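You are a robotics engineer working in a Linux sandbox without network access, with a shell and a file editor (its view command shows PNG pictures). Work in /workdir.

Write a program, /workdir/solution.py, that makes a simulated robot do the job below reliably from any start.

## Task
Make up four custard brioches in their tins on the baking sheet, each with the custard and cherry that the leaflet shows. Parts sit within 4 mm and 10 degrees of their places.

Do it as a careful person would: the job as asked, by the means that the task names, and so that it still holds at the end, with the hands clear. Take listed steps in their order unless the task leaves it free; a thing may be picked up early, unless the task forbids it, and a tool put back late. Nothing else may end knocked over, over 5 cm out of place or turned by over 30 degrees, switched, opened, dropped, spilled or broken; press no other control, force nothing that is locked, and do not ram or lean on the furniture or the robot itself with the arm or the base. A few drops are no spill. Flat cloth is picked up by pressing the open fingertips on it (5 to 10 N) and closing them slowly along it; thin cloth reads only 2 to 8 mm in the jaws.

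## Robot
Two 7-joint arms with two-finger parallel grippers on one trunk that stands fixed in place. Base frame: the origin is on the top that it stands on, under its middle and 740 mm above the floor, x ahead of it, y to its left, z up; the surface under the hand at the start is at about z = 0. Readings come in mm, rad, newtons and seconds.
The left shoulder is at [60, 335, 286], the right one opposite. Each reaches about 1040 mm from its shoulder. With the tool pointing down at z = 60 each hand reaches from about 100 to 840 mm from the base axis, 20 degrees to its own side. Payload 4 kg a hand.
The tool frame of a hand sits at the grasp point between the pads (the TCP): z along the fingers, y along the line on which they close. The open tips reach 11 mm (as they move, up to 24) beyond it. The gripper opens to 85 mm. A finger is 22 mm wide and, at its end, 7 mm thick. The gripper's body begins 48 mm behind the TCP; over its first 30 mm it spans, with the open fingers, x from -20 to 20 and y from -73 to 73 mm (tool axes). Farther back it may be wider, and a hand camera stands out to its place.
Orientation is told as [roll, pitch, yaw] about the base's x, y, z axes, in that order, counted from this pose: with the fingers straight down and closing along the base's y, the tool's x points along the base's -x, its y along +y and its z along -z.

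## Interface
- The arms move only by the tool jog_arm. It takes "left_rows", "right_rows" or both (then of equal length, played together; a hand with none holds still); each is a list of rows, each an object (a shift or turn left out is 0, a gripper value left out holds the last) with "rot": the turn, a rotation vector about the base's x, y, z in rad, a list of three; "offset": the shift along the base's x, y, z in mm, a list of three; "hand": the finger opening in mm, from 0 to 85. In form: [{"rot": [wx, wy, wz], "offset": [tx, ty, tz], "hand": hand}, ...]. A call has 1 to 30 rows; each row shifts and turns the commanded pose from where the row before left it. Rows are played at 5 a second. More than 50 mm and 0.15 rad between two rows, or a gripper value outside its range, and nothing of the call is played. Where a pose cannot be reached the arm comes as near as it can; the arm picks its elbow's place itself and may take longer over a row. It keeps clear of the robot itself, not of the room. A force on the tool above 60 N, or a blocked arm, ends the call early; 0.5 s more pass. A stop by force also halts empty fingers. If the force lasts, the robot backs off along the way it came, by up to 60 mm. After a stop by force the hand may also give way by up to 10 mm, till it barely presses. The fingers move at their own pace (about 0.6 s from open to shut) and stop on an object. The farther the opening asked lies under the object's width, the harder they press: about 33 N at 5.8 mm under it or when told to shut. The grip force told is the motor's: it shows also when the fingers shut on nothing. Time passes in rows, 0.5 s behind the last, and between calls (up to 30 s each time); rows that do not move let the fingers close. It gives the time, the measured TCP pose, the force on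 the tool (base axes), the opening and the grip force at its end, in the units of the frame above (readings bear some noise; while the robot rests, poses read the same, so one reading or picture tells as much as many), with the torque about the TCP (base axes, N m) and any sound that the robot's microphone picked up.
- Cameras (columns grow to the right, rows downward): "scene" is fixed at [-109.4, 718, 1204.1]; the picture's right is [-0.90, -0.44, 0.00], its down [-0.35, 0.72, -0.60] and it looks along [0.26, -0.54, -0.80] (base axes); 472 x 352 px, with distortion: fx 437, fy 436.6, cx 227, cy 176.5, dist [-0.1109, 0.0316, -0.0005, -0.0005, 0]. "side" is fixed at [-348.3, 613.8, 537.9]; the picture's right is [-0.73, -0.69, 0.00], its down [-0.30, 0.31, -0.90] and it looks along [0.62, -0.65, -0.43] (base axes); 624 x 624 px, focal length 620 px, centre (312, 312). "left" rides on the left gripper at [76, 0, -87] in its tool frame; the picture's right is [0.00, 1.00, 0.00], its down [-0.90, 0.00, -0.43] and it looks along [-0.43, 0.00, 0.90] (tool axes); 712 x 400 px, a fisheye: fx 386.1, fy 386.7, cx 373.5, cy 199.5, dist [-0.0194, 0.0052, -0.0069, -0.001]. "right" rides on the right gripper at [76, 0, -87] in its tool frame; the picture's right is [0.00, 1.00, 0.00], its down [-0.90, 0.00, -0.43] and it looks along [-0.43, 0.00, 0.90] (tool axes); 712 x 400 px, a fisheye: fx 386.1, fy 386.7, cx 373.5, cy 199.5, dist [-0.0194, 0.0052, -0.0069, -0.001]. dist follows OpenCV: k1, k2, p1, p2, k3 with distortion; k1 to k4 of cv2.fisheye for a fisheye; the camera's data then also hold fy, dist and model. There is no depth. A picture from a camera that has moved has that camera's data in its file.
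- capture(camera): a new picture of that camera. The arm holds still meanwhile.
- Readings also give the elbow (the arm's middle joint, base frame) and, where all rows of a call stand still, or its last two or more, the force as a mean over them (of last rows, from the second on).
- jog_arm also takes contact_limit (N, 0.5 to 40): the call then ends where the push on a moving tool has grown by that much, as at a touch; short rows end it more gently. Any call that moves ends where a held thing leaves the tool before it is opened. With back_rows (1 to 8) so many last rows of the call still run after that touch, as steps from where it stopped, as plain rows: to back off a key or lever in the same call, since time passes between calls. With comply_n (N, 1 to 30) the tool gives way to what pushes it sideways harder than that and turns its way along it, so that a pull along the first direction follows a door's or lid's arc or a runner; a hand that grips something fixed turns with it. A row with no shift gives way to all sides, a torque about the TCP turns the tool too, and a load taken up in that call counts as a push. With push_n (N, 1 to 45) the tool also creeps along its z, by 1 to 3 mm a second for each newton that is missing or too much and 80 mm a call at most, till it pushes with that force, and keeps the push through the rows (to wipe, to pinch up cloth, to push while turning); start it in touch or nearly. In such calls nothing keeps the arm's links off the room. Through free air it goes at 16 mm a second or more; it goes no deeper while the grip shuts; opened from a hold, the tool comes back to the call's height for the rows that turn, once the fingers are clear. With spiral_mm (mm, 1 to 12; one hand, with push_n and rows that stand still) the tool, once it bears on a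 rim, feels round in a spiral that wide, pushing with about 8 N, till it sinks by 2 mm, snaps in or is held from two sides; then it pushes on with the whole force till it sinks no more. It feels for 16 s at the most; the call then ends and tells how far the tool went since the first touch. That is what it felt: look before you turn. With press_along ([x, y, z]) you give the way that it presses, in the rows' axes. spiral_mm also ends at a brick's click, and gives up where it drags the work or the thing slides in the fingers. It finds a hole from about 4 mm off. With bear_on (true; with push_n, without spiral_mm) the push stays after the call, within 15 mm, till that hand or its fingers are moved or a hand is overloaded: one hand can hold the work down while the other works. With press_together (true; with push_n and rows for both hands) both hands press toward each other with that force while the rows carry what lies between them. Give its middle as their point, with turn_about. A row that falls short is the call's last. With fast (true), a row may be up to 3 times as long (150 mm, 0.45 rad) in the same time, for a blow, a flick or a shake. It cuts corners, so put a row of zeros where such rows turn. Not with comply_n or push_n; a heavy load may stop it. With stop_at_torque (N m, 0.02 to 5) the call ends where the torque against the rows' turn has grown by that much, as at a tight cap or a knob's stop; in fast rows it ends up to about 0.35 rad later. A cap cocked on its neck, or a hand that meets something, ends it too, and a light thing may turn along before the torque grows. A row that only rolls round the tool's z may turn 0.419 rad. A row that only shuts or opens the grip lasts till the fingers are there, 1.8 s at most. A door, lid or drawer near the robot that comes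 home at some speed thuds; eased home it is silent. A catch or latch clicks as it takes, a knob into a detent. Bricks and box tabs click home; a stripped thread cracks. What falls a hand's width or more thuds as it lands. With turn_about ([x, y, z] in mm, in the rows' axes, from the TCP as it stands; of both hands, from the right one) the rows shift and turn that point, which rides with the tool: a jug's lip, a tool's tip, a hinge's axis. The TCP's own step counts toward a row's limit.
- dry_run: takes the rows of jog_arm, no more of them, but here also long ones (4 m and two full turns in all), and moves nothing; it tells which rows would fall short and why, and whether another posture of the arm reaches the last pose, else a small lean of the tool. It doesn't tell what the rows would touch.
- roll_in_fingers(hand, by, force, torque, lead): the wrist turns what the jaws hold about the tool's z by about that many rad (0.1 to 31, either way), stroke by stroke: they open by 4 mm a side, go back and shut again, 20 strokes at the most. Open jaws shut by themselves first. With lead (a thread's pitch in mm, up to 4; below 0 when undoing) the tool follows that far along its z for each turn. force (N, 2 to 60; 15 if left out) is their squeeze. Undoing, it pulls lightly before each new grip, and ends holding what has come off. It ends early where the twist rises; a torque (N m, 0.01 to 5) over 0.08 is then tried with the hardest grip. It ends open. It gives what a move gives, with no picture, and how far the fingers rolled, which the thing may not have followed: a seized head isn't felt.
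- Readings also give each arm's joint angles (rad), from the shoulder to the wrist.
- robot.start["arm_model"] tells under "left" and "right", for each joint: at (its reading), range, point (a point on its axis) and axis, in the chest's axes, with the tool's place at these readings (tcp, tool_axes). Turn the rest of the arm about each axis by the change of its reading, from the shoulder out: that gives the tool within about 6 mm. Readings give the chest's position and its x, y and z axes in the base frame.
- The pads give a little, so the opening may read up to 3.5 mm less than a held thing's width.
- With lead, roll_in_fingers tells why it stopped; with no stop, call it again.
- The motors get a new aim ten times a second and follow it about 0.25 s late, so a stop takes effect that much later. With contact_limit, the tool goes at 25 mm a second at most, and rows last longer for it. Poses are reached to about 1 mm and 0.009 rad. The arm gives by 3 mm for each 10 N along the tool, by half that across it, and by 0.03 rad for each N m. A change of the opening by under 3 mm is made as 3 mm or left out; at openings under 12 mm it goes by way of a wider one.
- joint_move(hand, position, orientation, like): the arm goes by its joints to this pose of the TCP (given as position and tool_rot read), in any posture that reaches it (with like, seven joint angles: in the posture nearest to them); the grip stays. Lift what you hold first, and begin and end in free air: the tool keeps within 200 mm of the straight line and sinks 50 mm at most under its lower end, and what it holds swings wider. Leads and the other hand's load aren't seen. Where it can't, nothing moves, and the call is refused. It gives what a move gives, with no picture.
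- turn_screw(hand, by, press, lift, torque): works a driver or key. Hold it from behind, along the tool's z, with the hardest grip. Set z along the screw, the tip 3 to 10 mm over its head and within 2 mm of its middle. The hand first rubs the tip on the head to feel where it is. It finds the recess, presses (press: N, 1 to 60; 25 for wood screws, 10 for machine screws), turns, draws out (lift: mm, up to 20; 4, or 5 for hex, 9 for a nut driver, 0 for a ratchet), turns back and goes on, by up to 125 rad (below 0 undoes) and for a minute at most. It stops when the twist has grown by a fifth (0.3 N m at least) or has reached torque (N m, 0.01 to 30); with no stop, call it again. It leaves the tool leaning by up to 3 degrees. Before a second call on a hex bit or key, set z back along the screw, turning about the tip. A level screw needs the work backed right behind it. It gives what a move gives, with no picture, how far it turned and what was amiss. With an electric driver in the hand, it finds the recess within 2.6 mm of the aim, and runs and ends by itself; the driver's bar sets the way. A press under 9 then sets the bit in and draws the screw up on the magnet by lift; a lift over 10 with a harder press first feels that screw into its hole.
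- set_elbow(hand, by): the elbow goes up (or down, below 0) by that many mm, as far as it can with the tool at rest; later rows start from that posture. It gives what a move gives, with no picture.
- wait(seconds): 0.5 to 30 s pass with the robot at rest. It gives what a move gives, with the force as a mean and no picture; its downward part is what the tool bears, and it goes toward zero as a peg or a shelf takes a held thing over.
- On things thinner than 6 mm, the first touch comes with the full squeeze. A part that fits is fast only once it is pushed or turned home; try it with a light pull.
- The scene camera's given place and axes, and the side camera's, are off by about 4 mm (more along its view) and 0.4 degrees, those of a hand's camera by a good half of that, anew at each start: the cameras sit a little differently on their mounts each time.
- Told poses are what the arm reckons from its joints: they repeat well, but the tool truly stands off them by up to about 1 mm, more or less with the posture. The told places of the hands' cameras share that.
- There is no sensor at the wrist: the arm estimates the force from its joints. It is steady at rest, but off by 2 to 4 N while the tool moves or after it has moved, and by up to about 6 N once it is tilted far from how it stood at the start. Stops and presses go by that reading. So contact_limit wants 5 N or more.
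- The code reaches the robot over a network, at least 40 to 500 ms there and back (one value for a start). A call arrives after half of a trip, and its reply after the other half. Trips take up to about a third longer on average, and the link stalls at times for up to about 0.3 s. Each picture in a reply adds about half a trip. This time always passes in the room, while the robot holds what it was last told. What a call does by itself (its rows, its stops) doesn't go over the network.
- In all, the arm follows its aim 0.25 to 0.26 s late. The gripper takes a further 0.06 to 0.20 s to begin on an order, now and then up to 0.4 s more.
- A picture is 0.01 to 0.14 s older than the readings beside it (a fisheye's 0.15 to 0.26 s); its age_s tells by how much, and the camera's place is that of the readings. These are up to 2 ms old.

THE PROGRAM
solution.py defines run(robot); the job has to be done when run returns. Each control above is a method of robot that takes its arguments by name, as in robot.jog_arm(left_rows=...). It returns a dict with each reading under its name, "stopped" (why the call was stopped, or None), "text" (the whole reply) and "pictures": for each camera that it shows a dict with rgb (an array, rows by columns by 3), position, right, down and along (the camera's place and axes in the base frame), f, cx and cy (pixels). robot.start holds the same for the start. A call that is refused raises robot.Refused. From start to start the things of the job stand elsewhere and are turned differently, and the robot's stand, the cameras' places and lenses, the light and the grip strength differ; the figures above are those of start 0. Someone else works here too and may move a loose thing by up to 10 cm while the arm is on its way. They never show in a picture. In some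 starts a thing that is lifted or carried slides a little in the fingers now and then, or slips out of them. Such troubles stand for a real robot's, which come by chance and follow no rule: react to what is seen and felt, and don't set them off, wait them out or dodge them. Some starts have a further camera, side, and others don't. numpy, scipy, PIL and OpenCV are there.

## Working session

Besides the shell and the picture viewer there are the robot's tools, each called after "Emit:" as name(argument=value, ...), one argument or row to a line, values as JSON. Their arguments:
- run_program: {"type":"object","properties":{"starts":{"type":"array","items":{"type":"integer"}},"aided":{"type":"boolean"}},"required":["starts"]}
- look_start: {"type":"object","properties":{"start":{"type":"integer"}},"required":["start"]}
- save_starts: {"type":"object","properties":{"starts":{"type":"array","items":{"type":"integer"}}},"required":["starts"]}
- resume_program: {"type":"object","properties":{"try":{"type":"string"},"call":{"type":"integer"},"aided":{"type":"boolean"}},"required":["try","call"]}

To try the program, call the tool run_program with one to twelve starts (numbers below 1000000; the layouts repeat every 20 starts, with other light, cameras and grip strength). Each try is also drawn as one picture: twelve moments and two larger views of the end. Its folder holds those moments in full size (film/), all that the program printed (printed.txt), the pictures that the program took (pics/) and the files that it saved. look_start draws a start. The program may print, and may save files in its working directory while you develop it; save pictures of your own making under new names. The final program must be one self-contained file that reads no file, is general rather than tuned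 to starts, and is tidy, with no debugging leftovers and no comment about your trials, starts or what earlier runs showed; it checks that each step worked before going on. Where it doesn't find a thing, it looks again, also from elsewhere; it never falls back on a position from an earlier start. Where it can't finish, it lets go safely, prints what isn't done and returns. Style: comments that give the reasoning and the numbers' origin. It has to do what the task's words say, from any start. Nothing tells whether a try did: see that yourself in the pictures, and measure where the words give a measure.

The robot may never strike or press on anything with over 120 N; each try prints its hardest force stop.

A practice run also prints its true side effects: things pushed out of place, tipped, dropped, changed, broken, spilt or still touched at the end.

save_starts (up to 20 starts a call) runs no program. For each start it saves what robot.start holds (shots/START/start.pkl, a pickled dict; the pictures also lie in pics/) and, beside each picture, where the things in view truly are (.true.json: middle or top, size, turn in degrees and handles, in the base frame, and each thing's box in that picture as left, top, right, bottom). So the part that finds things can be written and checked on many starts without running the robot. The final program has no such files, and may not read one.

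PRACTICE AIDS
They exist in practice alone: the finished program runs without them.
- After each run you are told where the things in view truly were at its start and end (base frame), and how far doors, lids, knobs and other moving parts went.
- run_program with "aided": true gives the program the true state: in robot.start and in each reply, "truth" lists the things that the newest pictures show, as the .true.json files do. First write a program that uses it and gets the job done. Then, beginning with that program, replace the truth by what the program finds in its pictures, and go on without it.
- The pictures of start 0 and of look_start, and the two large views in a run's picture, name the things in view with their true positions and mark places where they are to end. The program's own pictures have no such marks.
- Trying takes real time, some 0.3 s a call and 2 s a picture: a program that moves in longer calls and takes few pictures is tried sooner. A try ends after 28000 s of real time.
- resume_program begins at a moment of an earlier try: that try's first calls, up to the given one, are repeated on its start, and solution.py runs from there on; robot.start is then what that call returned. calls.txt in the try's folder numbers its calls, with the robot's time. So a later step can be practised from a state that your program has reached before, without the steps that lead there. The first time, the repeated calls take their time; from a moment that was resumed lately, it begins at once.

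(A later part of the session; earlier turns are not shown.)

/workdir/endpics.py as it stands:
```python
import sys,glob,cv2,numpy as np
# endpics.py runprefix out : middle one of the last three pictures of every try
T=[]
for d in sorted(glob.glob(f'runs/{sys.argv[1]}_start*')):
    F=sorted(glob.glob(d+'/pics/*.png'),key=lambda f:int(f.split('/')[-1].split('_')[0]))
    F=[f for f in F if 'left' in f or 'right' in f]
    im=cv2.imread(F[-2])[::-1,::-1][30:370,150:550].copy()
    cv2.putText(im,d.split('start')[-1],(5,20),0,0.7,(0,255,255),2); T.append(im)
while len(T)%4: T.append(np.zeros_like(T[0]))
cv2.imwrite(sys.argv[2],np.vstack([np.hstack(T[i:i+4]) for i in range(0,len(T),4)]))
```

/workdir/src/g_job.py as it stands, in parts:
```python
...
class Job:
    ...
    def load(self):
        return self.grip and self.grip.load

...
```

View /tmp/end024.png

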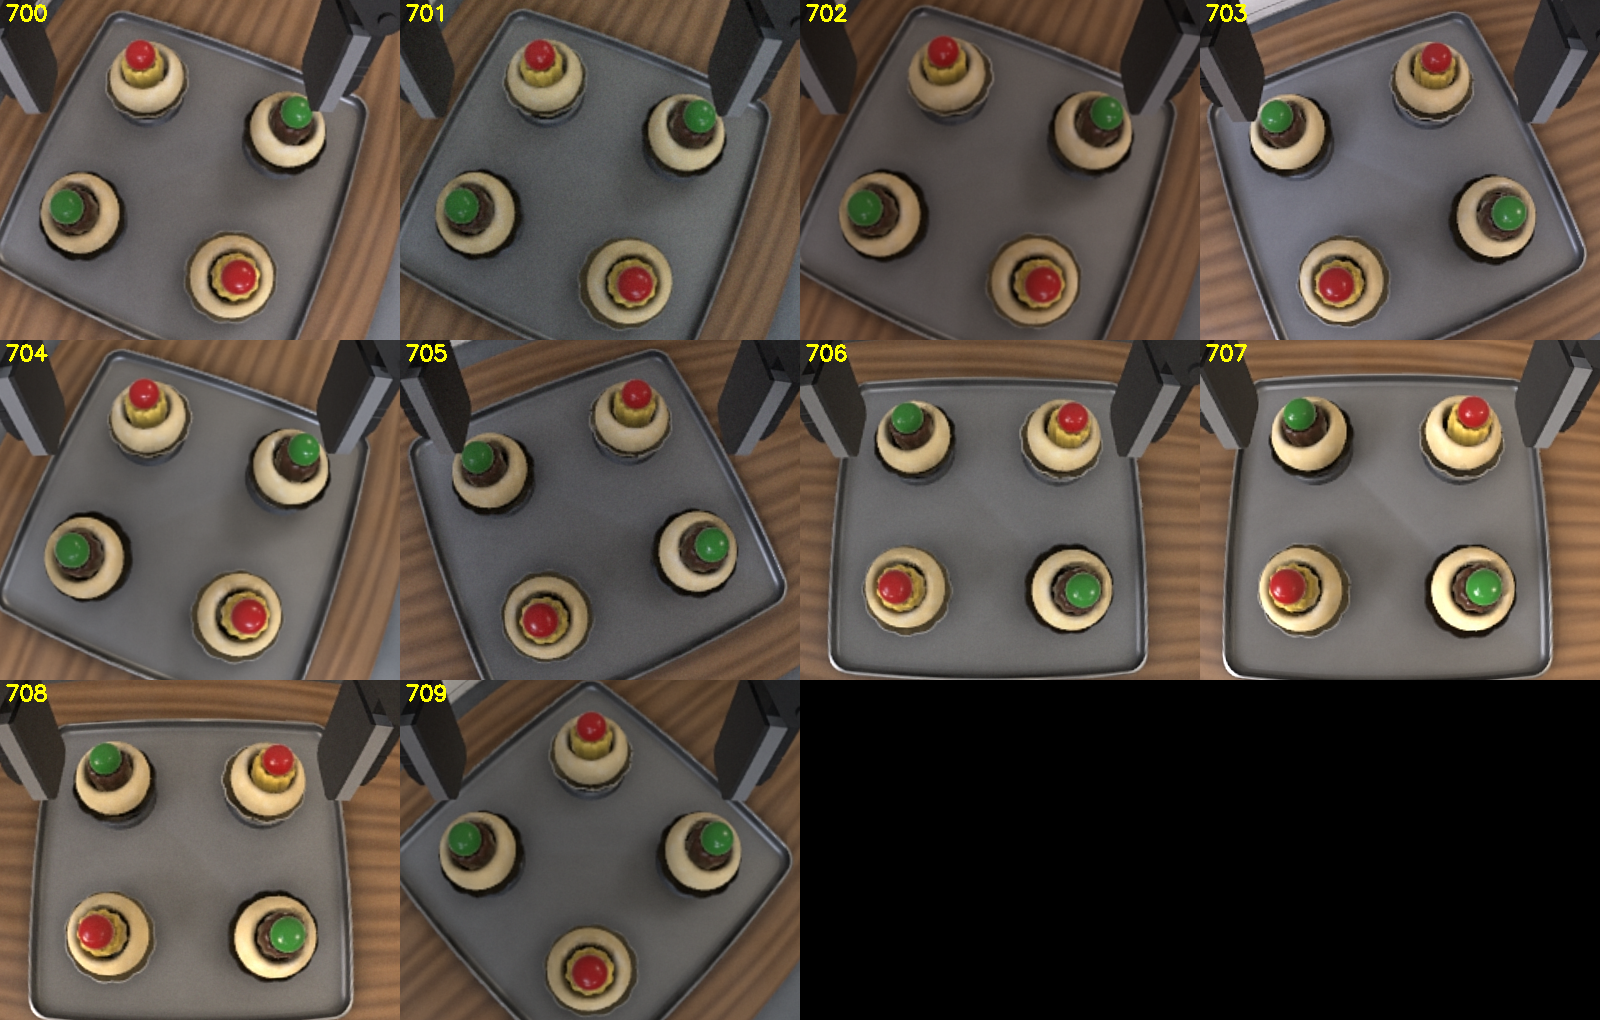

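Emit:
run_program(
  starts=[710,711,712,713,714,715,716,717,718,719],
)

```text
start 710: the program ran to its end; ended at 679 s after 609 calls; force stops 0; side effects: none; picture: runs/025_start710/film.png
truly, at the start (base frame, mm): ringed baking sheet middle [345.0, -150.0, 19.0], turned -90.0 degrees; silver fluted tin middle [503.0, 242.0, 25.0], turned 134.0 degrees; hollowed dough ball middle [352.0, 241.0, 32.0], turned -171.0 degrees; set vanilla custard middle [469.0, -311.0, 23.0], turned 125.0 degrees; red candied cherry middle [300.0, -330.0, 21.0], turned -90.0 degrees; silver fluted tin middle [353.0, 16.0, 25.0], turned -107.0 degrees; hollowed dough ball middle [196.0, 197.0, 32.0], turned -134.0 degrees; set vanilla custard middle [231.0, -462.0, 23.0], turned -62.0 degrees; red candied cherry middle [240.0, -395.0, 21.0], turned -90.0 degrees; black fluted tin middle [456.0, 129.0, 25.0], turned -53.0 degrees; hollowed dough ball middle [440.0, -458.0, 32.0], turned 8.0 degrees; set chocolate custard middle [500.0, -436.0, 23.0], turned -23.0 degrees; green candied cherry middle [240.0, -330.0, 21.0], turned -90.0 degrees; black fluted tin middle [205.0, 72.0, 25.0], turned 90.0 degrees; hollowed dough ball middle [236.0, -542.0, 32.0], turned 50.0 degrees; set chocolate custard middle [317.0, -479.0, 23.0], turned -124.0 degrees
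truly, at the end (base frame, mm): ringed baking sheet middle [345.0, -150.0, 19.0], turned -90.0 degrees; silver fluted tin middle [395.0, -199.0, 29.0], turned 135.0 degrees; hollowed dough ball middle [395.0, -100.0, 39.0], turned -170.0 degrees; set vanilla custard middle [394.0, -199.0, 58.0], turned 125.0 degrees; red candied cherry middle [295.0, -100.0, 72.0], turned -88.0 degrees; silver fluted tin middle [294.0, -100.0, 29.0], turned -106.0 degrees; hollowed dough ball middle [294.0, -99.0, 39.0], turned -134.0 degrees; set vanilla custard middle [295.0, -100.0, 58.0], turned -63.0 degrees; red candied cherry middle [394.0, -199.0, 72.0], turned -90.0 degrees; black fluted tin middle [396.0, -100.0, 29.0], turned -52.0 degrees; hollowed dough ball middle [395.0, -199.0, 39.0], turned 9.0 degrees; set chocolate custard middle [395.0, -101.0, 58.0], turned -22.0 degrees; green candied cherry middle [395.0, -101.0, 72.0], turned -88.0 degrees; black fluted tin middle [296.0, -199.0, 29.0], turned 89.0 degrees; hollowed dough ball middle [297.0, -199.0, 39.0], turned 75.0 degrees; set chocolate custard middle [296.0, -199.0, 58.0], turned -110.0 degrees
All four brioches are made up.

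start 711: the program ran to its end; ended at 932 s after 724 calls; force stops 0; side effects: none; picture: runs/025_start711/film.png
truly, at the start (base frame, mm): ringed baking sheet middle [345.0, -150.0, 19.0], turned -90.0 degrees; silver fluted tin middle [159.0, -150.0, 20.0], turned 71.0 degrees; hollowed dough ball middle [470.0, 229.0, 32.0], turned 117.0 degrees; set vanilla custard middle [485.0, -361.0, 23.0], turned 1.0 degrees; red candied cherry middle [300.0, -330.0, 21.0], turned -90.0 degrees; silver fluted tin middle [364.0, 324.0, 19.0], turned 90.0 degrees; hollowed dough ball middle [269.0, 211.0, 32.0], turned -2.0 degrees; set vanilla custard middle [499.0, -461.0, 23.0], turned 179.0 degrees; red candied cherry middle [240.0, -395.0, 21.0], turned -90.0 degrees; black fluted tin middle [164.0, 4.0, 18.0], turned 93.0 degrees; hollowed dough ball middle [359.0, -545.0, 32.0], turned -5.0 degrees; set chocolate custard middle [423.0, -289.0, 23.0], turned 73.0 degrees; green candied cherry middle [240.0, -330.0, 21.0], turned -90.0 degrees; black fluted tin middle [225.0, 127.0, 25.0], turned -35.0 degrees; hollowed dough ball middle [158.0, -344.0, 22.0], turned 117.0 degrees; set chocolate custard middle [490.0, -573.0, 23.0], turned -112.0 degrees
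truly, at the end (base frame, mm): ringed baking sheet middle [345.0, -150.0, 19.0], turned -90.0 degrees; silver fluted tin middle [296.0, -99.0, 29.0], turned 72.0 degrees; hollowed dough ball middle [396.0, -100.0, 39.0], turned 117.0 degrees; set vanilla custard middle [296.0, -100.0, 58.0], turned 1.0 degrees; red candied cherry middle [296.0, -100.0, 72.0], turned -90.0 degrees; silver fluted tin middle [395.0, -200.0, 29.0], turned 62.0 degrees; hollowed dough ball middle [295.0, -99.0, 39.0], turned -2.0 degrees; set vanilla custard middle [396.0, -200.0, 58.0], turned 178.0 degrees; red candied cherry middle [396.0, -200.0, 72.0], turned -107.0 degrees; black fluted tin middle [295.0, -201.0, 29.0], turned 92.0 degrees; hollowed dough ball middle [396.0, -200.0, 39.0], turned -5.0 degrees; set chocolate custard middle [395.0, -101.0, 58.0], turned 74.0 degrees; green candied cherry middle [395.0, -100.0, 73.0], turned -91.0 degrees; black fluted tin middle [395.0, -100.0, 29.0], turned -35.0 degrees; hollowed dough ball middle [296.0, -200.0, 39.0], turned 135.0 degrees; set chocolate custard middle [295.0, -200.0, 58.0], turned -98.0 degrees
All four brioches are made up.

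start 712: the program ran to its end; ended at 776 s after 617 calls; force stops 0; side effects: none; picture: runs/025_start712/film.png
truly, at the start (base frame, mm): ringed baking sheet middle [331.0, -68.0, 19.0], turned -90.0 degrees; silver fluted tin middle [336.0, 219.0, 25.0], turned 32.0 degrees; hollowed dough ball middle [422.0, 334.0, 32.0], turned 156.0 degrees; set vanilla custard middle [488.0, -89.0, 23.0], turned -83.0 degrees; red candied cherry middle [287.0, -248.0, 21.0], turned -90.0 degrees; silver fluted tin middle [185.0, 282.0, 25.0], turned 62.0 degrees; hollowed dough ball middle [291.0, 356.0, 32.0], turned 23.0 degrees; set vanilla custard middle [369.0, -545.0, 11.0], turned -3.0 degrees; red candied cherry middle [228.0, -314.0, 21.0], turned -90.0 degrees; black fluted tin middle [266.0, 97.0, 25.0], turned -80.0 degrees; hollowed dough ball middle [370.0, -403.0, 32.0], turned 12.0 degrees; set chocolate custard middle [341.0, -482.0, 23.0], turned -162.0 degrees; green candied cherry middle [227.0, -249.0, 21.0], turned -90.0 degrees; black fluted tin middle [467.0, 225.0, 25.0], turned 167.0 degrees; hollowed dough ball middle [227.0, -432.0, 32.0], turned -81.0 degrees; set chocolate custard middle [481.0, -410.0, 23.0], turned -160.0 degrees
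truly, at the end (base frame, mm): ringed baking sheet middle [331.0, -68.0, 19.0], turned -90.0 degrees; silver fluted tin middle [280.0, -18.0, 29.0], turned 32.0 degrees; hollowed dough ball middle [381.0, -19.0, 39.0], turned 157.0 degrees; set vanilla custard middle [280.0, -18.0, 58.0], turned -82.0 degrees; red candied cherry middle [280.0, -18.0, 72.0], turned -91.0 degrees; silver fluted tin middle [381.0, -117.0, 29.0], turned 62.0 degrees; hollowed dough ball middle [281.0, -19.0, 39.0], turned 22.0 degrees; set vanilla custard middle [380.0, -119.0, 58.0], turned 26.0 degrees; red candied cherry middle [380.0, -119.0, 72.0], turned -75.0 degrees; black fluted tin middle [380.0, -18.0, 29.0], turned -79.0 degrees; hollowed dough ball middle [381.0, -118.0, 39.0], turned 15.0 degrees; set chocolate custard middle [280.0, -119.0, 58.0], turned -160.0 degrees; green candied cherry middle [381.0, -18.0, 72.0], turned -91.0 degrees; black fluted tin middle [281.0, -118.0, 29.0], turned 166.0 degrees; hollowed dough ball middle [281.0, -118.0, 39.0], turned -75.0 degrees; set chocolate custard middle [380.0, -18.0, 58.0], turned -159.0 degrees
Taking stock: the part has slipped out of the fingers.
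All four brioches are made up.

start 713: the program ran to its end; ended at 1386 s after 987 calls; force stops 0; side effects: none; picture: runs/025_start713/film.png
truly, at the start (base frame, mm): ringed baking sheet middle [345.0, -100.0, 19.0], turned -90.0 degrees; silver fluted tin middle [337.0, 358.0, 25.0], turned 126.0 degrees; hollowed dough ball middle [447.0, 391.0, 22.0], turned 4.0 degrees; set vanilla custard middle [475.0, -260.0, 23.0], turned -114.0 degrees; red candied cherry middle [300.0, -280.0, 21.0], turned -90.0 degrees; silver fluted tin middle [315.0, 81.0, 25.0], turned 44.0 degrees; hollowed dough ball middle [211.0, 224.0, 32.0], turned -36.0 degrees; set vanilla custard middle [506.0, -444.0, 23.0], turned -113.0 degrees; red candied cherry middle [240.0, -345.0, 21.0], turned -90.0 degrees; black fluted tin middle [212.0, 316.0, 25.0], turned 63.0 degrees; hollowed dough ball middle [406.0, -591.0, 22.0], turned -58.0 degrees; set chocolate custard middle [165.0, -367.0, 13.0], turned 96.0 degrees; green candied cherry middle [240.0, -280.0, 21.0], turned -90.0 degrees; black fluted tin middle [457.0, 258.0, 25.0], turned 89.0 degrees; hollowed dough ball middle [150.0, -289.0, 22.0], turned -146.0 degrees; set chocolate custard middle [392.0, -416.0, 23.0], turned 34.0 degrees
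truly, at the end (base frame, mm): ringed baking sheet middle [345.0, -100.0, 19.0], turned -90.0 degrees; silver fluted tin middle [394.0, -151.0, 29.0], turned 127.0 degrees; hollowed dough ball middle [395.0, -50.0, 39.0], turned -16.0 degrees; set vanilla custard middle [295.0, -49.0, 58.0], turned -113.0 degrees; red candied cherry middle [295.0, -49.0, 72.0], turned -93.0 degrees; silver fluted tin middle [296.0, -50.0, 29.0], turned 45.0 degrees; hollowed dough ball middle [296.0, -49.0, 39.0], turned -37.0 degrees; set vanilla custard middle [396.0, -150.0, 58.0], turned -112.0 degrees; red candied cherry middle [396.0, -150.0, 72.0], turned -89.0 degrees; black fluted tin middle [296.0, -150.0, 29.0], turned 93.0 degrees; hollowed dough ball middle [297.0, -150.0, 39.0], turned -75.0 degrees; set chocolate custard middle [165.0, -367.0, 13.0], turned 96.0 degrees; green candied cherry middle [394.0, -50.0, 73.0], turned -90.0 degrees; black fluted tin middle [396.0, -49.0, 29.0], turned 88.0 degrees; hollowed dough ball middle [395.0, -151.0, 39.0], turned 165.0 degrees; set chocolate custard middle [395.0, -50.0, 58.0], turned 34.0 degrees
Taking stock: the dough ball isn't where it was.
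Taking stock: there is no way to grip the chocolate custard.
Taking stock: there is no way to grip the chocolate custard.
Taking stock: there is no way to grip the chocolate custard.
Taking stock: there is no way to grip the chocolate custard.
Taking stock: there is no way to grip the chocolate custard.
Taking stock: there is no way to grip the chocolate custard.
Taking stock: there is no way to grip the chocolate custard.
Taking stock: there is no way to grip the chocolate custard.
Not done: chocolate custard on ring 4, green cherry on ring 4.

start 714: the program ran to its end; ended at 970 s after 806 calls; force stops 0; side effects: none; picture: runs/025_start714/film.png
truly, at the start (base frame, mm): ringed baking sheet middle [345.0, 0.0, 19.0], turned -90.0 degrees; silver fluted tin middle [197.0, 356.0, 25.0], turned 59.0 degrees; hollowed dough ball middle [411.0, 441.0, 32.0], turned 76.0 degrees; set vanilla custard middle [491.0, 4.0, 23.0], turned 133.0 degrees; red candied cherry middle [300.0, -180.0, 21.0], turned -90.0 degrees; silver fluted tin middle [217.0, 448.0, 25.0], turned -154.0 degrees; hollowed dough ball middle [186.0, 216.0, 32.0], turned 101.0 degrees; set vanilla custard middle [427.0, -141.0, 23.0], turned -149.0 degrees; red candied cherry middle [240.0, -245.0, 21.0], turned -90.0 degrees; black fluted tin middle [270.0, 246.0, 25.0], turned -45.0 degrees; hollowed dough ball middle [333.0, -338.0, 32.0], turned -131.0 degrees; set chocolate custard middle [239.0, -458.0, 23.0], turned 17.0 degrees; green candied cherry middle [240.0, -180.0, 21.0], turned -90.0 degrees; black fluted tin middle [449.0, 237.0, 25.0], turned -113.0 degrees; hollowed dough ball middle [158.0, -227.0, 22.0], turned 36.0 degrees; set chocolate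 custard middle [149.0, 24.0, 13.0], turned -90.0 degrees
truly, at the end (base frame, mm): ringed baking sheet middle [345.0, 0.0, 19.0], turned -90.0 degrees; silver fluted tin middle [296.0, 50.0, 29.0], turned 29.0 degrees; hollowed dough ball middle [394.0, 48.0, 39.0], turned 75.0 degrees; set vanilla custard middle [295.0, 50.0, 58.0], turned 132.0 degrees; red candied cherry middle [295.0, 50.0, 72.0], turned -88.0 degrees; silver fluted tin middle [395.0, -50.0, 29.0], turned -156.0 degrees; hollowed dough ball middle [296.0, 50.0, 39.0], turned 103.0 degrees; set vanilla custard middle [395.0, -51.0, 58.0], turned -148.0 degrees; red candied cherry middle [395.0, -51.0, 72.0], turned -91.0 degrees; black fluted tin middle [296.0, -51.0, 29.0], turned -45.0 degrees; hollowed dough ball middle [396.0, -50.0, 39.0], turned -133.0 degrees; set chocolate custard middle [395.0, 49.0, 58.0], turned 17.0 degrees; green candied cherry middle [296.0, -51.0, 72.0], turned -90.0 degrees; black fluted tin middle [395.0, 49.0, 29.0], turned -112.0 degrees; hollowed dough ball middle [296.0, -51.0, 39.0], turned 165.0 degrees; set chocolate custard middle [296.0, -51.0, 58.0], turned -132.0 degrees
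Taking stock: the chocolate custard isn't where it was.
All four brioches are made up.

start 715: the program ran to its end; ended at 835 s after 742 calls; force stops 0; side effects: none; picture: runs/025_start715/film.png
truly, at the start (base frame, mm): ringed baking sheet middle [339.0, 3.0, 19.0], turned -91.0 degrees; silver fluted tin middle [392.0, 478.0, 19.0], turned 118.0 degrees; hollowed dough ball middle [218.0, 214.0, 32.0], turned 76.0 degrees; set vanilla custard middle [463.0, 144.0, 23.0], turned -51.0 degrees; red candied cherry middle [292.0, -176.0, 21.0], turned -91.0 degrees; silver fluted tin middle [314.0, 262.0, 25.0], turned 164.0 degrees; hollowed dough ball middle [528.0, 311.0, 21.0], turned -99.0 degrees; set vanilla custard middle [295.0, -367.0, 23.0], turned 15.0 degrees; red candied cherry middle [231.0, -240.0, 21.0], turned -91.0 degrees; black fluted tin middle [190.0, 335.0, 25.0], turned -131.0 degrees; hollowed dough ball middle [259.0, -486.0, 22.0], turned 55.0 degrees; set chocolate custard middle [361.0, -155.0, 23.0], turned -157.0 degrees; green candied cherry middle [232.0, -175.0, 21.0], turned -91.0 degrees; black fluted tin middle [425.0, 337.0, 25.0], turned 53.0 degrees; hollowed dough ball middle [390.0, -452.0, 32.0], turned -174.0 degrees; set chocolate custard middle [406.0, -386.0, 23.0], turned -113.0 degrees
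truly, at the end (base frame, mm): ringed baking sheet middle [339.0, 3.0, 19.0], turned -91.0 degrees; silver fluted tin middle [389.0, -46.0, 29.0], turned 113.0 degrees; hollowed dough ball middle [289.0, 55.0, 39.0], turned 75.0 degrees; set vanilla custard middle [288.0, 54.0, 58.0], turned -50.0 degrees; red candied cherry middle [288.0, 54.0, 72.0], turned -62.0 degrees; silver fluted tin middle [290.0, 54.0, 29.0], turned 165.0 degrees; hollowed dough ball middle [391.0, 54.0, 39.0], turned -165.0 degrees; set vanilla custard middle [389.0, -47.0, 58.0], turned 15.0 degrees; red candied cherry middle [389.0, -47.0, 72.0], turned -91.0 degrees; black fluted tin middle [289.0, -45.0, 29.0], turned -104.0 degrees; hollowed dough ball middle [289.0, -44.0, 39.0], turned 75.0 degrees; set chocolate custard middle [391.0, 54.0, 58.0], turned -157.0 degrees; green candied cherry middle [391.0, 54.0, 72.0], turned -91.0 degrees; black fluted tin middle [391.0, 53.0, 29.0], turned 52.0 degrees; hollowed dough ball middle [390.0, -47.0, 39.0], turned -173.0 degrees; set chocolate custard middle [288.0, -46.0, 58.0], turned -112.0 degrees
All four brioches are made up.

start 716: the program ran to its end; ended at 930 s after 879 calls; force stops 0; side effects: none; picture: runs/025_start716/film.png
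truly, at the start (base frame, mm): ringed baking sheet middle [321.0, 8.0, 19.0], turned -91.0 degrees; silver fluted tin middle [167.0, 52.0, 25.0], turned -8.0 degrees; hollowed dough ball middle [511.0, 329.0, 21.0], turned -149.0 degrees; set vanilla custard middle [433.0, -169.0, 23.0], turned -95.0 degrees; red candied cherry middle [272.0, -171.0, 21.0], turned -91.0 degrees; silver fluted tin middle [210.0, 413.0, 25.0], turned 83.0 degrees; hollowed dough ball middle [322.0, 181.0, 32.0], turned 129.0 degrees; set vanilla custard middle [337.0, -403.0, 23.0], turned -74.0 degrees; red candied cherry middle [211.0, -235.0, 21.0], turned -91.0 degrees; black fluted tin middle [171.0, 242.0, 25.0], turned -61.0 degrees; hollowed dough ball middle [270.0, -430.0, 32.0], turned 27.0 degrees; set chocolate custard middle [384.0, -501.0, 11.0], turned -66.0 degrees; green candied cherry middle [212.0, -170.0, 21.0], turned -91.0 degrees; black fluted tin middle [294.0, 347.0, 25.0], turned 131.0 degrees; hollowed dough ball middle [401.0, -301.0, 32.0], turned -49.0 degrees; set chocolate custard middle [329.0, -314.0, 23.0], turned 80.0 degrees
truly, at the end (base frame, mm): ringed baking sheet middle [321.0, 8.0, 19.0], turned -91.0 degrees; silver fluted tin middle [272.0, 61.0, 29.0], turned -9.0 degrees; hollowed dough ball middle [271.0, -40.0, 39.0], turned -135.0 degrees; set vanilla custard middle [272.0, 60.0, 58.0], turned -96.0 degrees; red candied cherry middle [272.0, 60.0, 72.0], turned -92.0 degrees; silver fluted tin middle [369.0, -43.0, 29.0], turned 39.0 degrees; hollowed dough ball middle [272.0, 60.0, 39.0], turned 132.0 degrees; set vanilla custard middle [370.0, -42.0, 58.0], turned -75.0 degrees; red candied cherry middle [370.0, -42.0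, 72.0], turned -91.0 degrees; black fluted tin middle [372.0, 57.0, 29.0], turned -93.0 degrees; hollowed dough ball middle [373.0, 59.0, 39.0], turned 21.0 degrees; set chocolate custard middle [270.0, -40.0, 58.0], turned 75.0 degrees; green candied cherry middle [372.0, 59.0, 72.0], turned -91.0 degrees; black fluted tin middle [269.0, -41.0, 29.0], turned 135.0 degrees; hollowed dough ball middle [370.0, -42.0, 39.0], turned -44.0 degrees; set chocolate custard middle [372.0, 59.0, 58.0], turned 78.0 degrees
Taking stock: the part has slipped out of the fingers.
Taking stock: the part has slipped out of the fingers.
Taking stock: the part has slipped out of the fingers.
Taking stock: the part has slipped out of the fingers.
All four brioches are made up.

start 717: the program ran to its end; ended at 665 s after 554 calls; force stops 0; side effects: none; picture: runs/025_start717/film.png
truly, at the start (base frame, mm): ringed baking sheet middle [335.0, -139.0, 19.0], turned -89.0 degrees; silver fluted tin middle [314.0, 47.0, 25.0], turned 104.0 degrees; hollowed dough ball middle [332.0, 270.0, 32.0], turned 81.0 degrees; set vanilla custard middle [468.0, -340.0, 23.0], turned 105.0 degrees; red candied cherry middle [294.0, -320.0, 21.0], turned -89.0 degrees; silver fluted tin middle [338.0, 142.0, 25.0], turned 79.0 degrees; hollowed dough ball middle [183.0, 8.0, 32.0], turned -97.0 degrees; set vanilla custard middle [460.0, -536.0, 23.0], turned -46.0 degrees; red candied cherry middle [235.0, -387.0, 21.0], turned -89.0 degrees; black fluted tin middle [219.0, 231.0, 25.0], turned 122.0 degrees; hollowed dough ball middle [322.0, -483.0, 32.0], turned 40.0 degrees; set chocolate custard middle [217.0, -425.0, 23.0], turned -96.0 degrees; green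 candied cherry middle [234.0, -322.0, 21.0], turned -89.0 degrees; black fluted tin middle [515.0, 193.0, 20.0], turned 149.0 degrees; hollowed dough ball middle [226.0, -505.0, 32.0], turned -29.0 degrees; set chocolate custard middle [298.0, -579.0, 23.0], turned 108.0 degrees
truly, at the end (base frame, mm): ringed baking sheet middle [335.0, -139.0, 19.0], turned -89.0 degrees; silver fluted tin middle [282.0, -90.0, 29.0], turned 105.0 degrees; hollowed dough ball middle [384.0, -89.0, 39.0], turned 80.0 degrees; set vanilla custard middle [283.0, -91.0, 58.0], turned 105.0 degrees; red candied cherry middle [283.0, -91.0, 72.0], turned -89.0 degrees; silver fluted tin middle [385.0, -188.0, 29.0], turned 77.0 degrees; hollowed dough ball middle [284.0, -91.0, 39.0], turned -98.0 degrees; set vanilla custard middle [386.0, -189.0, 58.0], turned -45.0 degrees; red candied cherry middle [386.0, -189.0, 72.0], turned -89.0 degrees; black fluted tin middle [384.0, -88.0, 29.0], turned 122.0 degrees; hollowed dough ball middle [386.0, -189.0, 39.0], turned 42.0 degrees; set chocolate custard middle [384.0, -89.0, 58.0], turned -97.0 degrees; green candied cherry middle [383.0, -89.0, 72.0], turned -89.0 degrees; black fluted tin middle [285.0, -191.0, 29.0], turned 165.0 degrees; hollowed dough ball middle [286.0, -191.0, 39.0], turned 15.0 degrees; set chocolate custard middle [286.0, -191.0, 58.0], turned 139.0 degrees
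All four brioches are made up.

start 718: the program ran to its end; ended at 858 s after 683 calls; force stops 0; side effects: none; picture: runs/025_start718/film.png
truly, at the start (base frame, mm): ringed baking sheet middle [295.0, 50.0, 19.0], turned -90.0 degrees; silver fluted tin middle [163.0, 393.0, 25.0], turned 1.0 degrees; hollowed dough ball middle [274.0, 332.0, 32.0], turned -66.0 degrees; set vanilla custard middle [450.0, -31.0, 23.0], turned 165.0 degrees; red candied cherry middle [250.0, -130.0, 21.0], turned -90.0 degrees; silver fluted tin middle [480.0, 369.0, 21.0], turned -89.0 degrees; hollowed dough ball middle [244.0, 412.0, 32.0], turned -52.0 degrees; set vanilla custard middle [116.0, -15.0, 11.0], turned 29.0 degrees; red candied cherry middle [190.0, -195.0, 21.0], turned -90.0 degrees; black fluted tin middle [370.0, 222.0, 25.0], turned -105.0 degrees; hollowed dough ball middle [443.0, -304.0, 32.0], turned -89.0 degrees; set chocolate custard middle [116.0, -198.0, 11.0], turned -176.0 degrees; green candied cherry middle [190.0, -130.0, 21.0], turned -90.0 degrees; black fluted tin middle [441.0, 459.0, 25.0], turned 49.0 degrees; hollowed dough ball middle [234.0, -288.0, 32.0], turned -177.0 degrees; set chocolate custard middle [351.0, -441.0, 13.0], turned -2.0 degrees
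truly, at the end (base frame, mm): ringed baking sheet middle [295.0, 50.0, 19.0], turned -90.0 degrees; silver fluted tin middle [245.0, 100.0, 29.0], turned 1.0 degrees; hollowed dough ball middle [246.0, 100.0, 39.0], turned -66.0 degrees; set vanilla custard middle [345.0, 1.0, 58.0], turned 165.0 degrees; red candied cherry middle [244.0, 100.0, 72.0], turned -89.0 degrees; silver fluted tin middle [344.0, 0.0, 29.0], turned 73.0 degrees; hollowed dough ball middle [345.0, 99.0, 39.0], turned -48.0 degrees; set vanilla custard middle [244.0, 100.0, 58.0], turned -151.0 degrees; red candied cherry middle [345.0, 1.0, 72.0], turned -91.0 degrees; black fluted tin middle [344.0, 101.0, 29.0], turned -104.0 degrees; hollowed dough ball middle [245.0, -1.0, 39.0], turned -90.0 degrees; set chocolate custard middle [344.0, 99.0, 58.0], turned -136.0 degrees; green candied cherry middle [344.0, 99.0, 72.0], turned -90.0 degrees; black fluted tin middle [244.0, 0.0, 29.0], turned 34.0 degrees; hollowed dough ball middle [345.0, 0.0, 39.0], turned -177.0 degrees; set chocolate custard middle [245.0, 0.0, 58.0], turned -15.0 degrees
Taking stock: the part has slipped out of the fingers.
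Taking stock: the part has slipped out of the fingers.
All four brioches are made up.

start 719: the program ran to its end; ended at 739 s after 624 calls; force stops 0; side effects: none; picture: runs/025_start719/film.png
truly, at the start (base frame, mm): ringed baking sheet middle [319.0, -132.0, 19.0], turned -92.0 degrees; silver fluted tin middle [180.0, 221.0, 25.0], turned 34.0 degrees; hollowed dough ball middle [268.0, 70.0, 32.0], turned -123.0 degrees; set vanilla custard middle [464.0, -145.0, 23.0], turned 64.0 degrees; red candied cherry middle [268.0, -310.0, 21.0], turned -92.0 degrees; silver fluted tin middle [358.0, 55.0, 25.0], turned 83.0 degrees; hollowed dough ball middle [352.0, 310.0, 32.0], turned -166.0 degrees; set vanilla custard middle [412.0, -586.0, 23.0], turned 55.0 degrees; red candied cherry middle [205.0, -373.0, 21.0], turned -92.0 degrees; black fluted tin middle [363.0, 173.0, 25.0], turned -55.0 degrees; hollowed dough ball middle [326.0, -507.0, 32.0], turned 22.0 degrees; set chocolate custard middle [436.0, -484.0, 23.0], turned -158.0 degrees; green candied cherry middle [208.0, -308.0, 21.0], turned -92.0 degrees; black fluted tin middle [519.0, 231.0, 20.0], turned 34.0 degrees; hollowed dough ball middle [315.0, -577.0, 32.0], turned 1.0 degrees; set chocolate custard middle [166.0, -158.0, 23.0], turned -112.0 degrees
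truly, at the end (base frame, mm): ringed baking sheet middle [319.0, -132.0, 19.0], turned -92.0 degrees; silver fluted tin middle [368.0, -184.0, 29.0], turned 35.0 degrees; hollowed dough ball middle [272.0, -81.0, 39.0], turned -123.0 degrees; set vanilla custard middle [273.0, -80.0, 58.0], turned 65.0 degrees; red candied cherry middle [273.0, -80.0, 72.0], turned -78.0 degrees; silver fluted tin middle [272.0, -80.0, 29.0], turned 81.0 degrees; hollowed dough ball middle [370.0, -84.0, 39.0], turned -165.0 degrees; set vanilla custard middle [368.0, -183.0, 58.0], turned 55.0 degrees; red candied cherry middle [367.0, -183.0, 72.0], turned -76.0 degrees; black fluted tin middle [372.0, -84.0, 29.0], turned -54.0 degrees; hollowed dough ball middle [368.0, -184.0, 39.0], turned 38.0 degrees; set chocolate custard middle [268.0, -181.0, 58.0], turned -142.0 degrees; green candied cherry middle [370.0, -84.0, 72.0], turned -78.0 degrees; black fluted tin middle [267.0, -180.0, 29.0], turned 45.0 degrees; hollowed dough ball middle [268.0, -181.0, 39.0], turned 3.0 degrees; set chocolate custard middle [370.0, -84.0, 58.0], turned -111.0 degrees
Taking stock: the part has slipped out of the fingers.
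All four brioches are made up.
```

View /workdir/start0/pics/000_side.png

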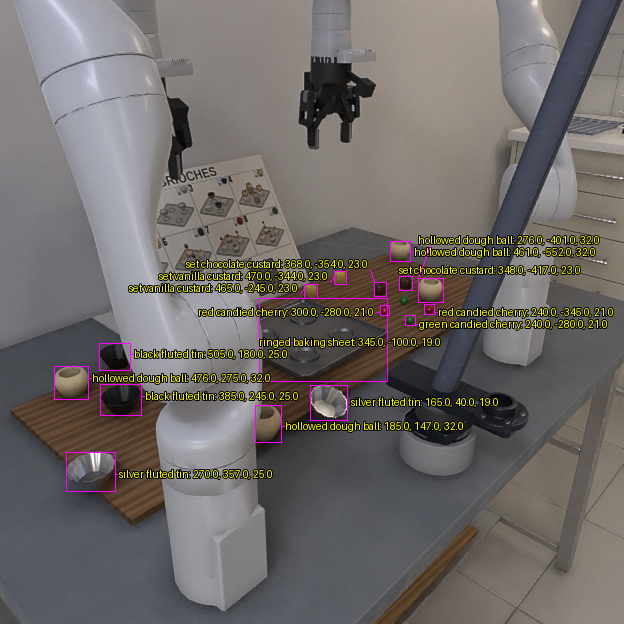

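```bash
cd /workdir; ls shots/0/pics; python3 -c "
import json
d=json.load(open('shots/0/pics/000_side.true.json'))
print(type(d), list(d) if isinstance(d,dict) else len(d))
for t in (d if isinstance(d,list) else d.get('things',[]))[:5]: print(t)
"; sed -n 1,60p src/c_parts.py
```

```text
000_left.json
000_left.png
000_left.true.json
000_right.json
000_right.png
000_right.true.json
000_scene.json
000_scene.png
000_scene.true.json
000_side.json
000_side.png
000_side.true.json
<class 'dict'> ['time_s', 'things']
{'name': 'ringed baking sheet', 'centre': [345.0, -100.0, 19.0], 'size': [220.0, 220.0, 13.0], 'yaw': -90.0, 'tilt': 0, 'foot_top_z': [12.0, 25.0], 'box': [259, 298, 387, 381]}
{'name': 'silver fluted tin', 'centre': [165.0, 40.0, 19.0], 'size': [58.0, 58.0, 25.0], 'yaw': -173.0, 'tilt': 26, 'foot_top_z': [-7.0, 44.0], 'box': [310, 385, 347, 420]}
{'name': 'hollowed dough ball', 'centre': [185.0, 147.0, 32.0], 'size': [49.0, 49.0, 40.0], 'yaw': 7.0, 'tilt': 0, 'foot_top_z': [12.0, 52.0], 'box': [255, 405, 281, 442]}
{'name': 'set vanilla custard', 'centre': [465.0, -245.0, 23.0], 'size': [26.0, 26.0, 22.0], 'yaw': -80.0, 'tilt': 0, 'foot_top_z': [12.0, 34.0], 'box': [304, 284, 317, 298]}
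{'name': 'red candied cherry', 'centre': [300.0, -280.0, 21.0], 'size': [19.0, 19.0, 17.0], 'yaw': -90.0, 'tilt': 0, 'foot_top_z': [12.0, 29.0], 'box': [380, 305, 389, 315]}


# ------------------------------------------------------------------------------------------- parts

def corner_gap(out, past):
    """The distance to a solid, from those to its side and to its end; below zero inside it."""
    return np.where((out > 0) & (past > 0), np.hypot(out, past), np.maximum(out, past))


@dataclass(eq=False)
class Kind:
    """A sort of part: a solid of revolution about its middle, traced from close-up pictures."""
    name: str
    outline: list  # (radius, height) from the foot to the top
    lip: tuple  # (radius, height) of the edge of its hollow
    lying: float  # its tilt when it lies on its side
    seated: float  # the height of its middle over the sheet's floor in the finished brioche
    girth: float  # the height at which flat jaws meet it
    bite: float  # how far past that the fingertips go; its seat leaves room for no more
    squeeze: float  # the opening to ask for when gripping it
    firm: float  # the grip force that carries it, with half as much again to spare
    rights: float  # let go at up to this tilt it rocks upright: well under half its toppling angle

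    def __post_init__(self):
        self.radii, self.heights = np.array(self.outline, float).T
        self.radius, self.half = self.radii.max(), self.heights[-1]
        self.cloud = np.vstack([circle(r, z, 32) for r, z in self.outline])

    def depth(self, axis):
        """How far its lowest point lies under its middle when its axis points this way."""
        return np.max(self.radii * np.hypot(axis[0], axis[1]) - self.heights * axis[2])


# Jaws that are held up a millimetre or so short of their aim press with 20 N, which spoils soft food.
# So for those parts the opening asked is less than that under their width; it grips with about 1 N.
TIN = Kind("tin", [(17.5, -12.5), (28.4, 12.5)], (28.2, 12.5),
           lying=1.13, seated=12.5, girth=12.0, bite=9.0, squeeze=53.0, firm=5.0, rights=0.4)
DOUGH = Kind("dough ball", [(12.5, -20), (17.6, -12), (22, -3), (24.4, 6), (24.1, 11), (21.6, 17), (18.5, 20)],
             (15.3, 19.0), lying=1.1, seated=22.0, girth=7.5, bite=6.0, squeeze=46.5, firm=0.9, rights=0.2)
CUSTARD = Kind("custard", [(11.6, -11), (12.4, -9.5), (12.7, 6), (10.8, 11)], (9.0, 11.0),
               lying=np.pi / 2, seated=41.5, girth=4.0, bite=3.5, squeeze=24.9, firm=0.42, rights=0.35)
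CHERRY = Kind("cherry", [(9.3 * np.sin(a), -8.5 * np.cos(a)) for a in np.linspace(0.2, np.pi - 0.2, 9)],
              (0.0, 8.5), lying=0.0, seated=55.5, girth=0.0, bite=3.5, squeeze=18.0, firm=0.35, rights=0.0)
KINDS = {"silver": TIN, "black": TIN, "dough": DOUGH, "vanilla": CUSTARD, "chocolate": CUSTARD,
         "red": CHERRY, "green": CHERRY}


@dataclass(eq=False)
class Part:
    colour: str
    centre: np.ndarray
    axis: np.ndarray  # toward its hollow
    score: float = 0.0  # the share of its edges that the pictures bear out
    failures: int = 0  # how often no grip was found for it

    def __str__(self):
        return self.kind.name if self.kind is DOUGH else f"{self.colour} {self.kind.name}"

    @property
    def kind(self):
```

```bash
cd /workdir; python3 endpics.py 025 /tmp/end025.png; cat src/f_plan.py | sed -n 1,170p; cat t29.py
```

```text
# ---------------------------------------------------------------------------------------- planning

TRAVEL_FLOOR = 62.0  # nothing of the hand or its load travels lower: 10 over the tallest loose part
MOST_PITCH = 0.95  # beyond this the hand's body comes down on the board


@dataclass
class Stance:
    """An arm's pose at a part that it takes or leaves."""
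    arm: Arm
    pose: np.ndarray
    opening: float  # with which the fingers come or go
    load: Part  # the part, in the tool frame
    cost: float


def best_first(stances, examine, patience=None):
    """The stances that pass `examine`, which may add to their cost, cheapest first.

    They have to come cheapest first too, so that it is run on as few as possible and `patience` at most.
    """
    queue = []
    for k, stance in enumerate(itertools.islice(stances, patience)):
        while queue and queue[0][0] <= stance.cost:
            yield heapq.heappop(queue)[-1]
        stance = examine(stance)
        if stance:
            heapq.heappush(queue, (stance.cost, k, stance))
    while queue:
        yield heapq.heappop(queue)[-1]


def by_cost(stances):
    return sorted(stances, key=lambda stance: stance.cost)


def pitch_cost(pitch):
    return (pitch / (0.5 if pitch > 0 else 0.42)) ** 2  # pitched below 0, the camera hangs low


def leaving_pitches(load, seating):
    """The pitches at which a held part may be let go, each with its cost."""
    kind = load.kind
    tilts = [(0.0, 0.0)]
    if not seating:
        # If one turn of the wrist can't stand it up, it is laid on its side in the open, at a high cost,
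        # or even left upside down. From just past level (1.65 rad) every part still falls onto its side.
        others = (kind.rights / 2, 0.3), (kind.rights, 1.2), (kind.lying, 10.0), (1.65, 11.0), (np.pi, 25.0)
        tilts += [(sign * tilt, cost) for tilt, cost in others for sign in (-1, 1)]
    elif abs(load.axis[1]) > 0.12:  # it leans toward one pad, which no pitch makes up for
        return []
    pitches = [(wrap(np.arctan2(load.axis[0], -load.axis[2]) + tilt), cost) for tilt, cost in tilts]
    return [(pitch, cost + pitch_cost(pitch)) for pitch, cost in pitches if abs(pitch) < MOST_PITCH]


class Planner:
    """Finds grips, releases, viewpoints and routes that have room and are within reach."""

    def __init__(self, scene, arms):
        self.scene, self.arms = scene, arms

    @staticmethod
    def bulk(pose, opening, load=None):
        """Points all over the hand, at one opening or several, and its load; and the extra room of each."""
        points, extra = hand_cloud(*np.unique(np.round(opening)))
        if load:
            points, extra = np.vstack([points, load.cloud()]), np.append(extra, np.zeros(len(load.kind.cloud)))
        return pose[:3] + points @ attitude(pose).T, extra

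    def room(self, pose, opening, load=None, ignore=()):
        return self.scene.gap(*self.bulk(pose, opening, load), ignore)

    def aloft(self, pose, opening, load=None, room=3.0):
        """The pose raised to where the hand could sink by 10 mm and still have this room, or None."""
        points, extra = self.bulk(pose, opening, load)
        least = max(TRAVEL_FLOOR - np.min(points[:, 2] - extra), 0)
        ignore = [self.scene.held]
        for rise in least + np.arange(0, 130, 6):
            if self.scene.gap(points + (rise - 10) * UP, extra, ignore) > room:
                return shifted(pose, rise * UP)
        return None

    def route(self, arm, start, goal, opening, load=None):
        """Poses from above the start to above the goal, as low as is safe; None if there is no way."""
        # Where turning on the way would swing the hand into something, it turns over the board's middle.
        middle = [self.scene.board.centre[0], (start[1] + goal[1]) / 2, max(start[2], goal[2])]
        for stations in ([start, goal], [start, np.append(middle, start[3:]), np.append(middle, goal[3:]), goal]):
            poses = []
            for pose in np.vstack([arm.across(a, b) for a, b in zip(stations, stations[1:])]):
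                # Start and goal may be tight; away from them more room is asked for, as corners get cut.
                room = np.clip(0.2 * min(apart(pose, start), apart(pose, goal)), 2, 8)
                poses.append(self.aloft(pose, opening, load, room))
                if poses[-1] is None:
                    break
            else:
                poses = np.array(poses)
                poses[:, 2] = maximum_filter1d(poses[:, 2], 5)  # it climbs before it comes to a thing
                if all(arm.reaches(pose) for pose in poses[1:]):
                    return [*poses[:-1:2], poses[-1]]
        return None

    def settle(self, stance, part, rises):
        """The stance, raised by the least of `rises` that frees the fingers, if the way up from it is clear."""
        def free(rise):
            return all(self.room(shifted(stance.pose, rise * UP), opening, ignore=[part]) > 1.2
                       for opening in (stance.load.kind.squeeze, stance.opening))

        if not free(rises[-1]):
            return None
        rise = next(filter(free, rises[:-1]), rises[-1])
        column = [shifted(stance.pose, (rise + height) * UP) for height in (9, 20, 35, 55)]
        room = min(self.room(above, stance.opening) for above in column)
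        if room < 3 or not stance.arm.reaches(column[-1]):
            return None
        return replace(stance, pose=shifted(stance.pose, rise * UP),
                       cost=stance.cost + 0.1 * (rise - rises[0]) + (max(10 - room, 0) / 5) ** 2)

    @staticmethod
    def openings(kind):
        """Open jaws leave 13 mm a side if they can, else 6; each with its cost."""
        return [(min(2 * (kind.radius + spare), 85), cost) for spare, cost in ((13, 0.0), (6, 0.3))]

    def grips(self, part, place, seating, busy, habit):
        """Ways to take a part, best first, each good for seating it at `place` or else for putting it aside.

        `habit` is the cost of each radian that the busy arm has to turn for it; the other arm counts as ten.
        """
        kind = part.kind
        # A custard is about as wide all along, so upside down it is taken by its foot.
        waist = part.centre + kind.girth * (UP if kind is CUSTARD and part.tilt > 2.5 else part.axis)
        # A tilted part can only be righted by jaws that close square to its tilt.
        leans = kind is not CHERRY and np.hypot(*part.axis[:2]) > 0.08
        yaws = heading_of(part.axis) + np.arange(-2, 3) * np.pi if leans else np.arange(-24, 25) * np.pi / 12
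        # Where on the pads it is pinched: across them, up from their tips, and what that costs.
        pinches = [(0, kind.bite, 0.2), (0, kind.bite - 1.5, 0.8), (0, kind.bite - 3, 2.0)]
        if not seating:
            pinches += [(0, kind.bite + 3, 0.0), (-6, kind.bite, 1.5), (6, kind.bite, 1.5)]
        stances = []
        for yaw, pitch, (across, bite, shallow) in itertools.product(yaws, np.arange(-6, 7) * 0.15, pinches):
            pose = pose_with([across, 0, tip_reach(kind.squeeze) - bite], waist, yaw, pitch)
            arms = [arm for arm in self.arms if arm.reaches(pose)]
            load = arms and part.in_frame(pose[:3], attitude(pose))
            ahead = [cost for _, cost in leaving_pitches(load, seating)] if arms else []
            for arm, (opening, narrow) in itertools.product(arms, self.openings(kind) if ahead else []):
                change = habit * (np.linalg.norm((pose - arm.pose)[3:]) if arm is busy else 10)
                stances.append(Stance(arm, pose, opening, load,
                                      pitch_cost(pitch) + min(ahead) + arm.strain(pose) + shallow + narrow + change))
        spots = [] if seating else self.spots(part, place)

        def foresee(grip):
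            release = next(self.releases(grip, place if seating else None, spots, part), None)
            foreseen = min(cost for _, cost in leaving_pitches(grip.load, seating))
            return release and replace(grip, cost=grip.cost + release.cost - foreseen)

        return best_first(best_first(by_cost(stances), lambda grip: self.settle(grip, part, [0.0])), foresee, 150)

    def in_the_way(self, part, place, busy):
        """The nearest pile or loose part beside this one, if it could be gripped without those neighbours."""
        def gap(pile):
            return min(other.gap(part.centre) for other in pile) - part.kind.radius

        piles = [stack for stack in self.scene.stacks if stack] + [[p] for p in self.scene.loose if p is not part]
        piles = sorted((pile for pile in piles if gap(pile) < 45), key=gap)  # an open finger with its links
        cleared = copy.copy(self.scene)
        cleared.loose = [p for p in self.scene.parts if not any(p in pile for pile in piles)]
        cleared.stacks = []
        helps = piles and next(Planner(cleared, self.arms).grips(part, place, False, busy, 0.0), None)
        return piles[0] if helps else None
# why is there no grip?
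from t28 import *
import collections
name,n=sys.argv[1],int(sys.argv[2])
run,S,P,arms,R,part,o=case(name,n)
for a in arms: setpose(R,a,a.rest)
print(part,part.centre.round(),part.axis.round(2),[(str(p),p.centre.round()) for p in S.loose if p is not part and np.linalg.norm(p.centre-part.centre)<170])
why=collections.Counter();old=Planner.settle
def settle(self,st,pt,rises):
    r=old(self,st,pt,rises)
    if len(rises)==1:
        rooms=[self.room(st.pose,op,ignore=[pt]) for op in (st.load.kind.squeeze,st.opening)]
        col=[self.room(shifted(st.pose,h*UP),st.opening) for h in (9,20,35,55)]
        k=(st.arm.name,round(wrap(st.pose[3]),1),round(st.pose[4],2))
        best[k]=max(best.get(k,(-99,)),(round(min(min(rooms)-1.2,min(col)-3),1),np.round(rooms+col,1).tolist(),st.arm.reaches(shifted(st.pose,55*UP)),bool(r)))
    return r
best={};Planner.settle=settle
print(next(P.grips(part,S.place(2,part.colour),False,arms[0],.03),None))
for k,v in sorted(best.items(),key=lambda kv:-kv[1][0])[:10]: print(k,v)
```

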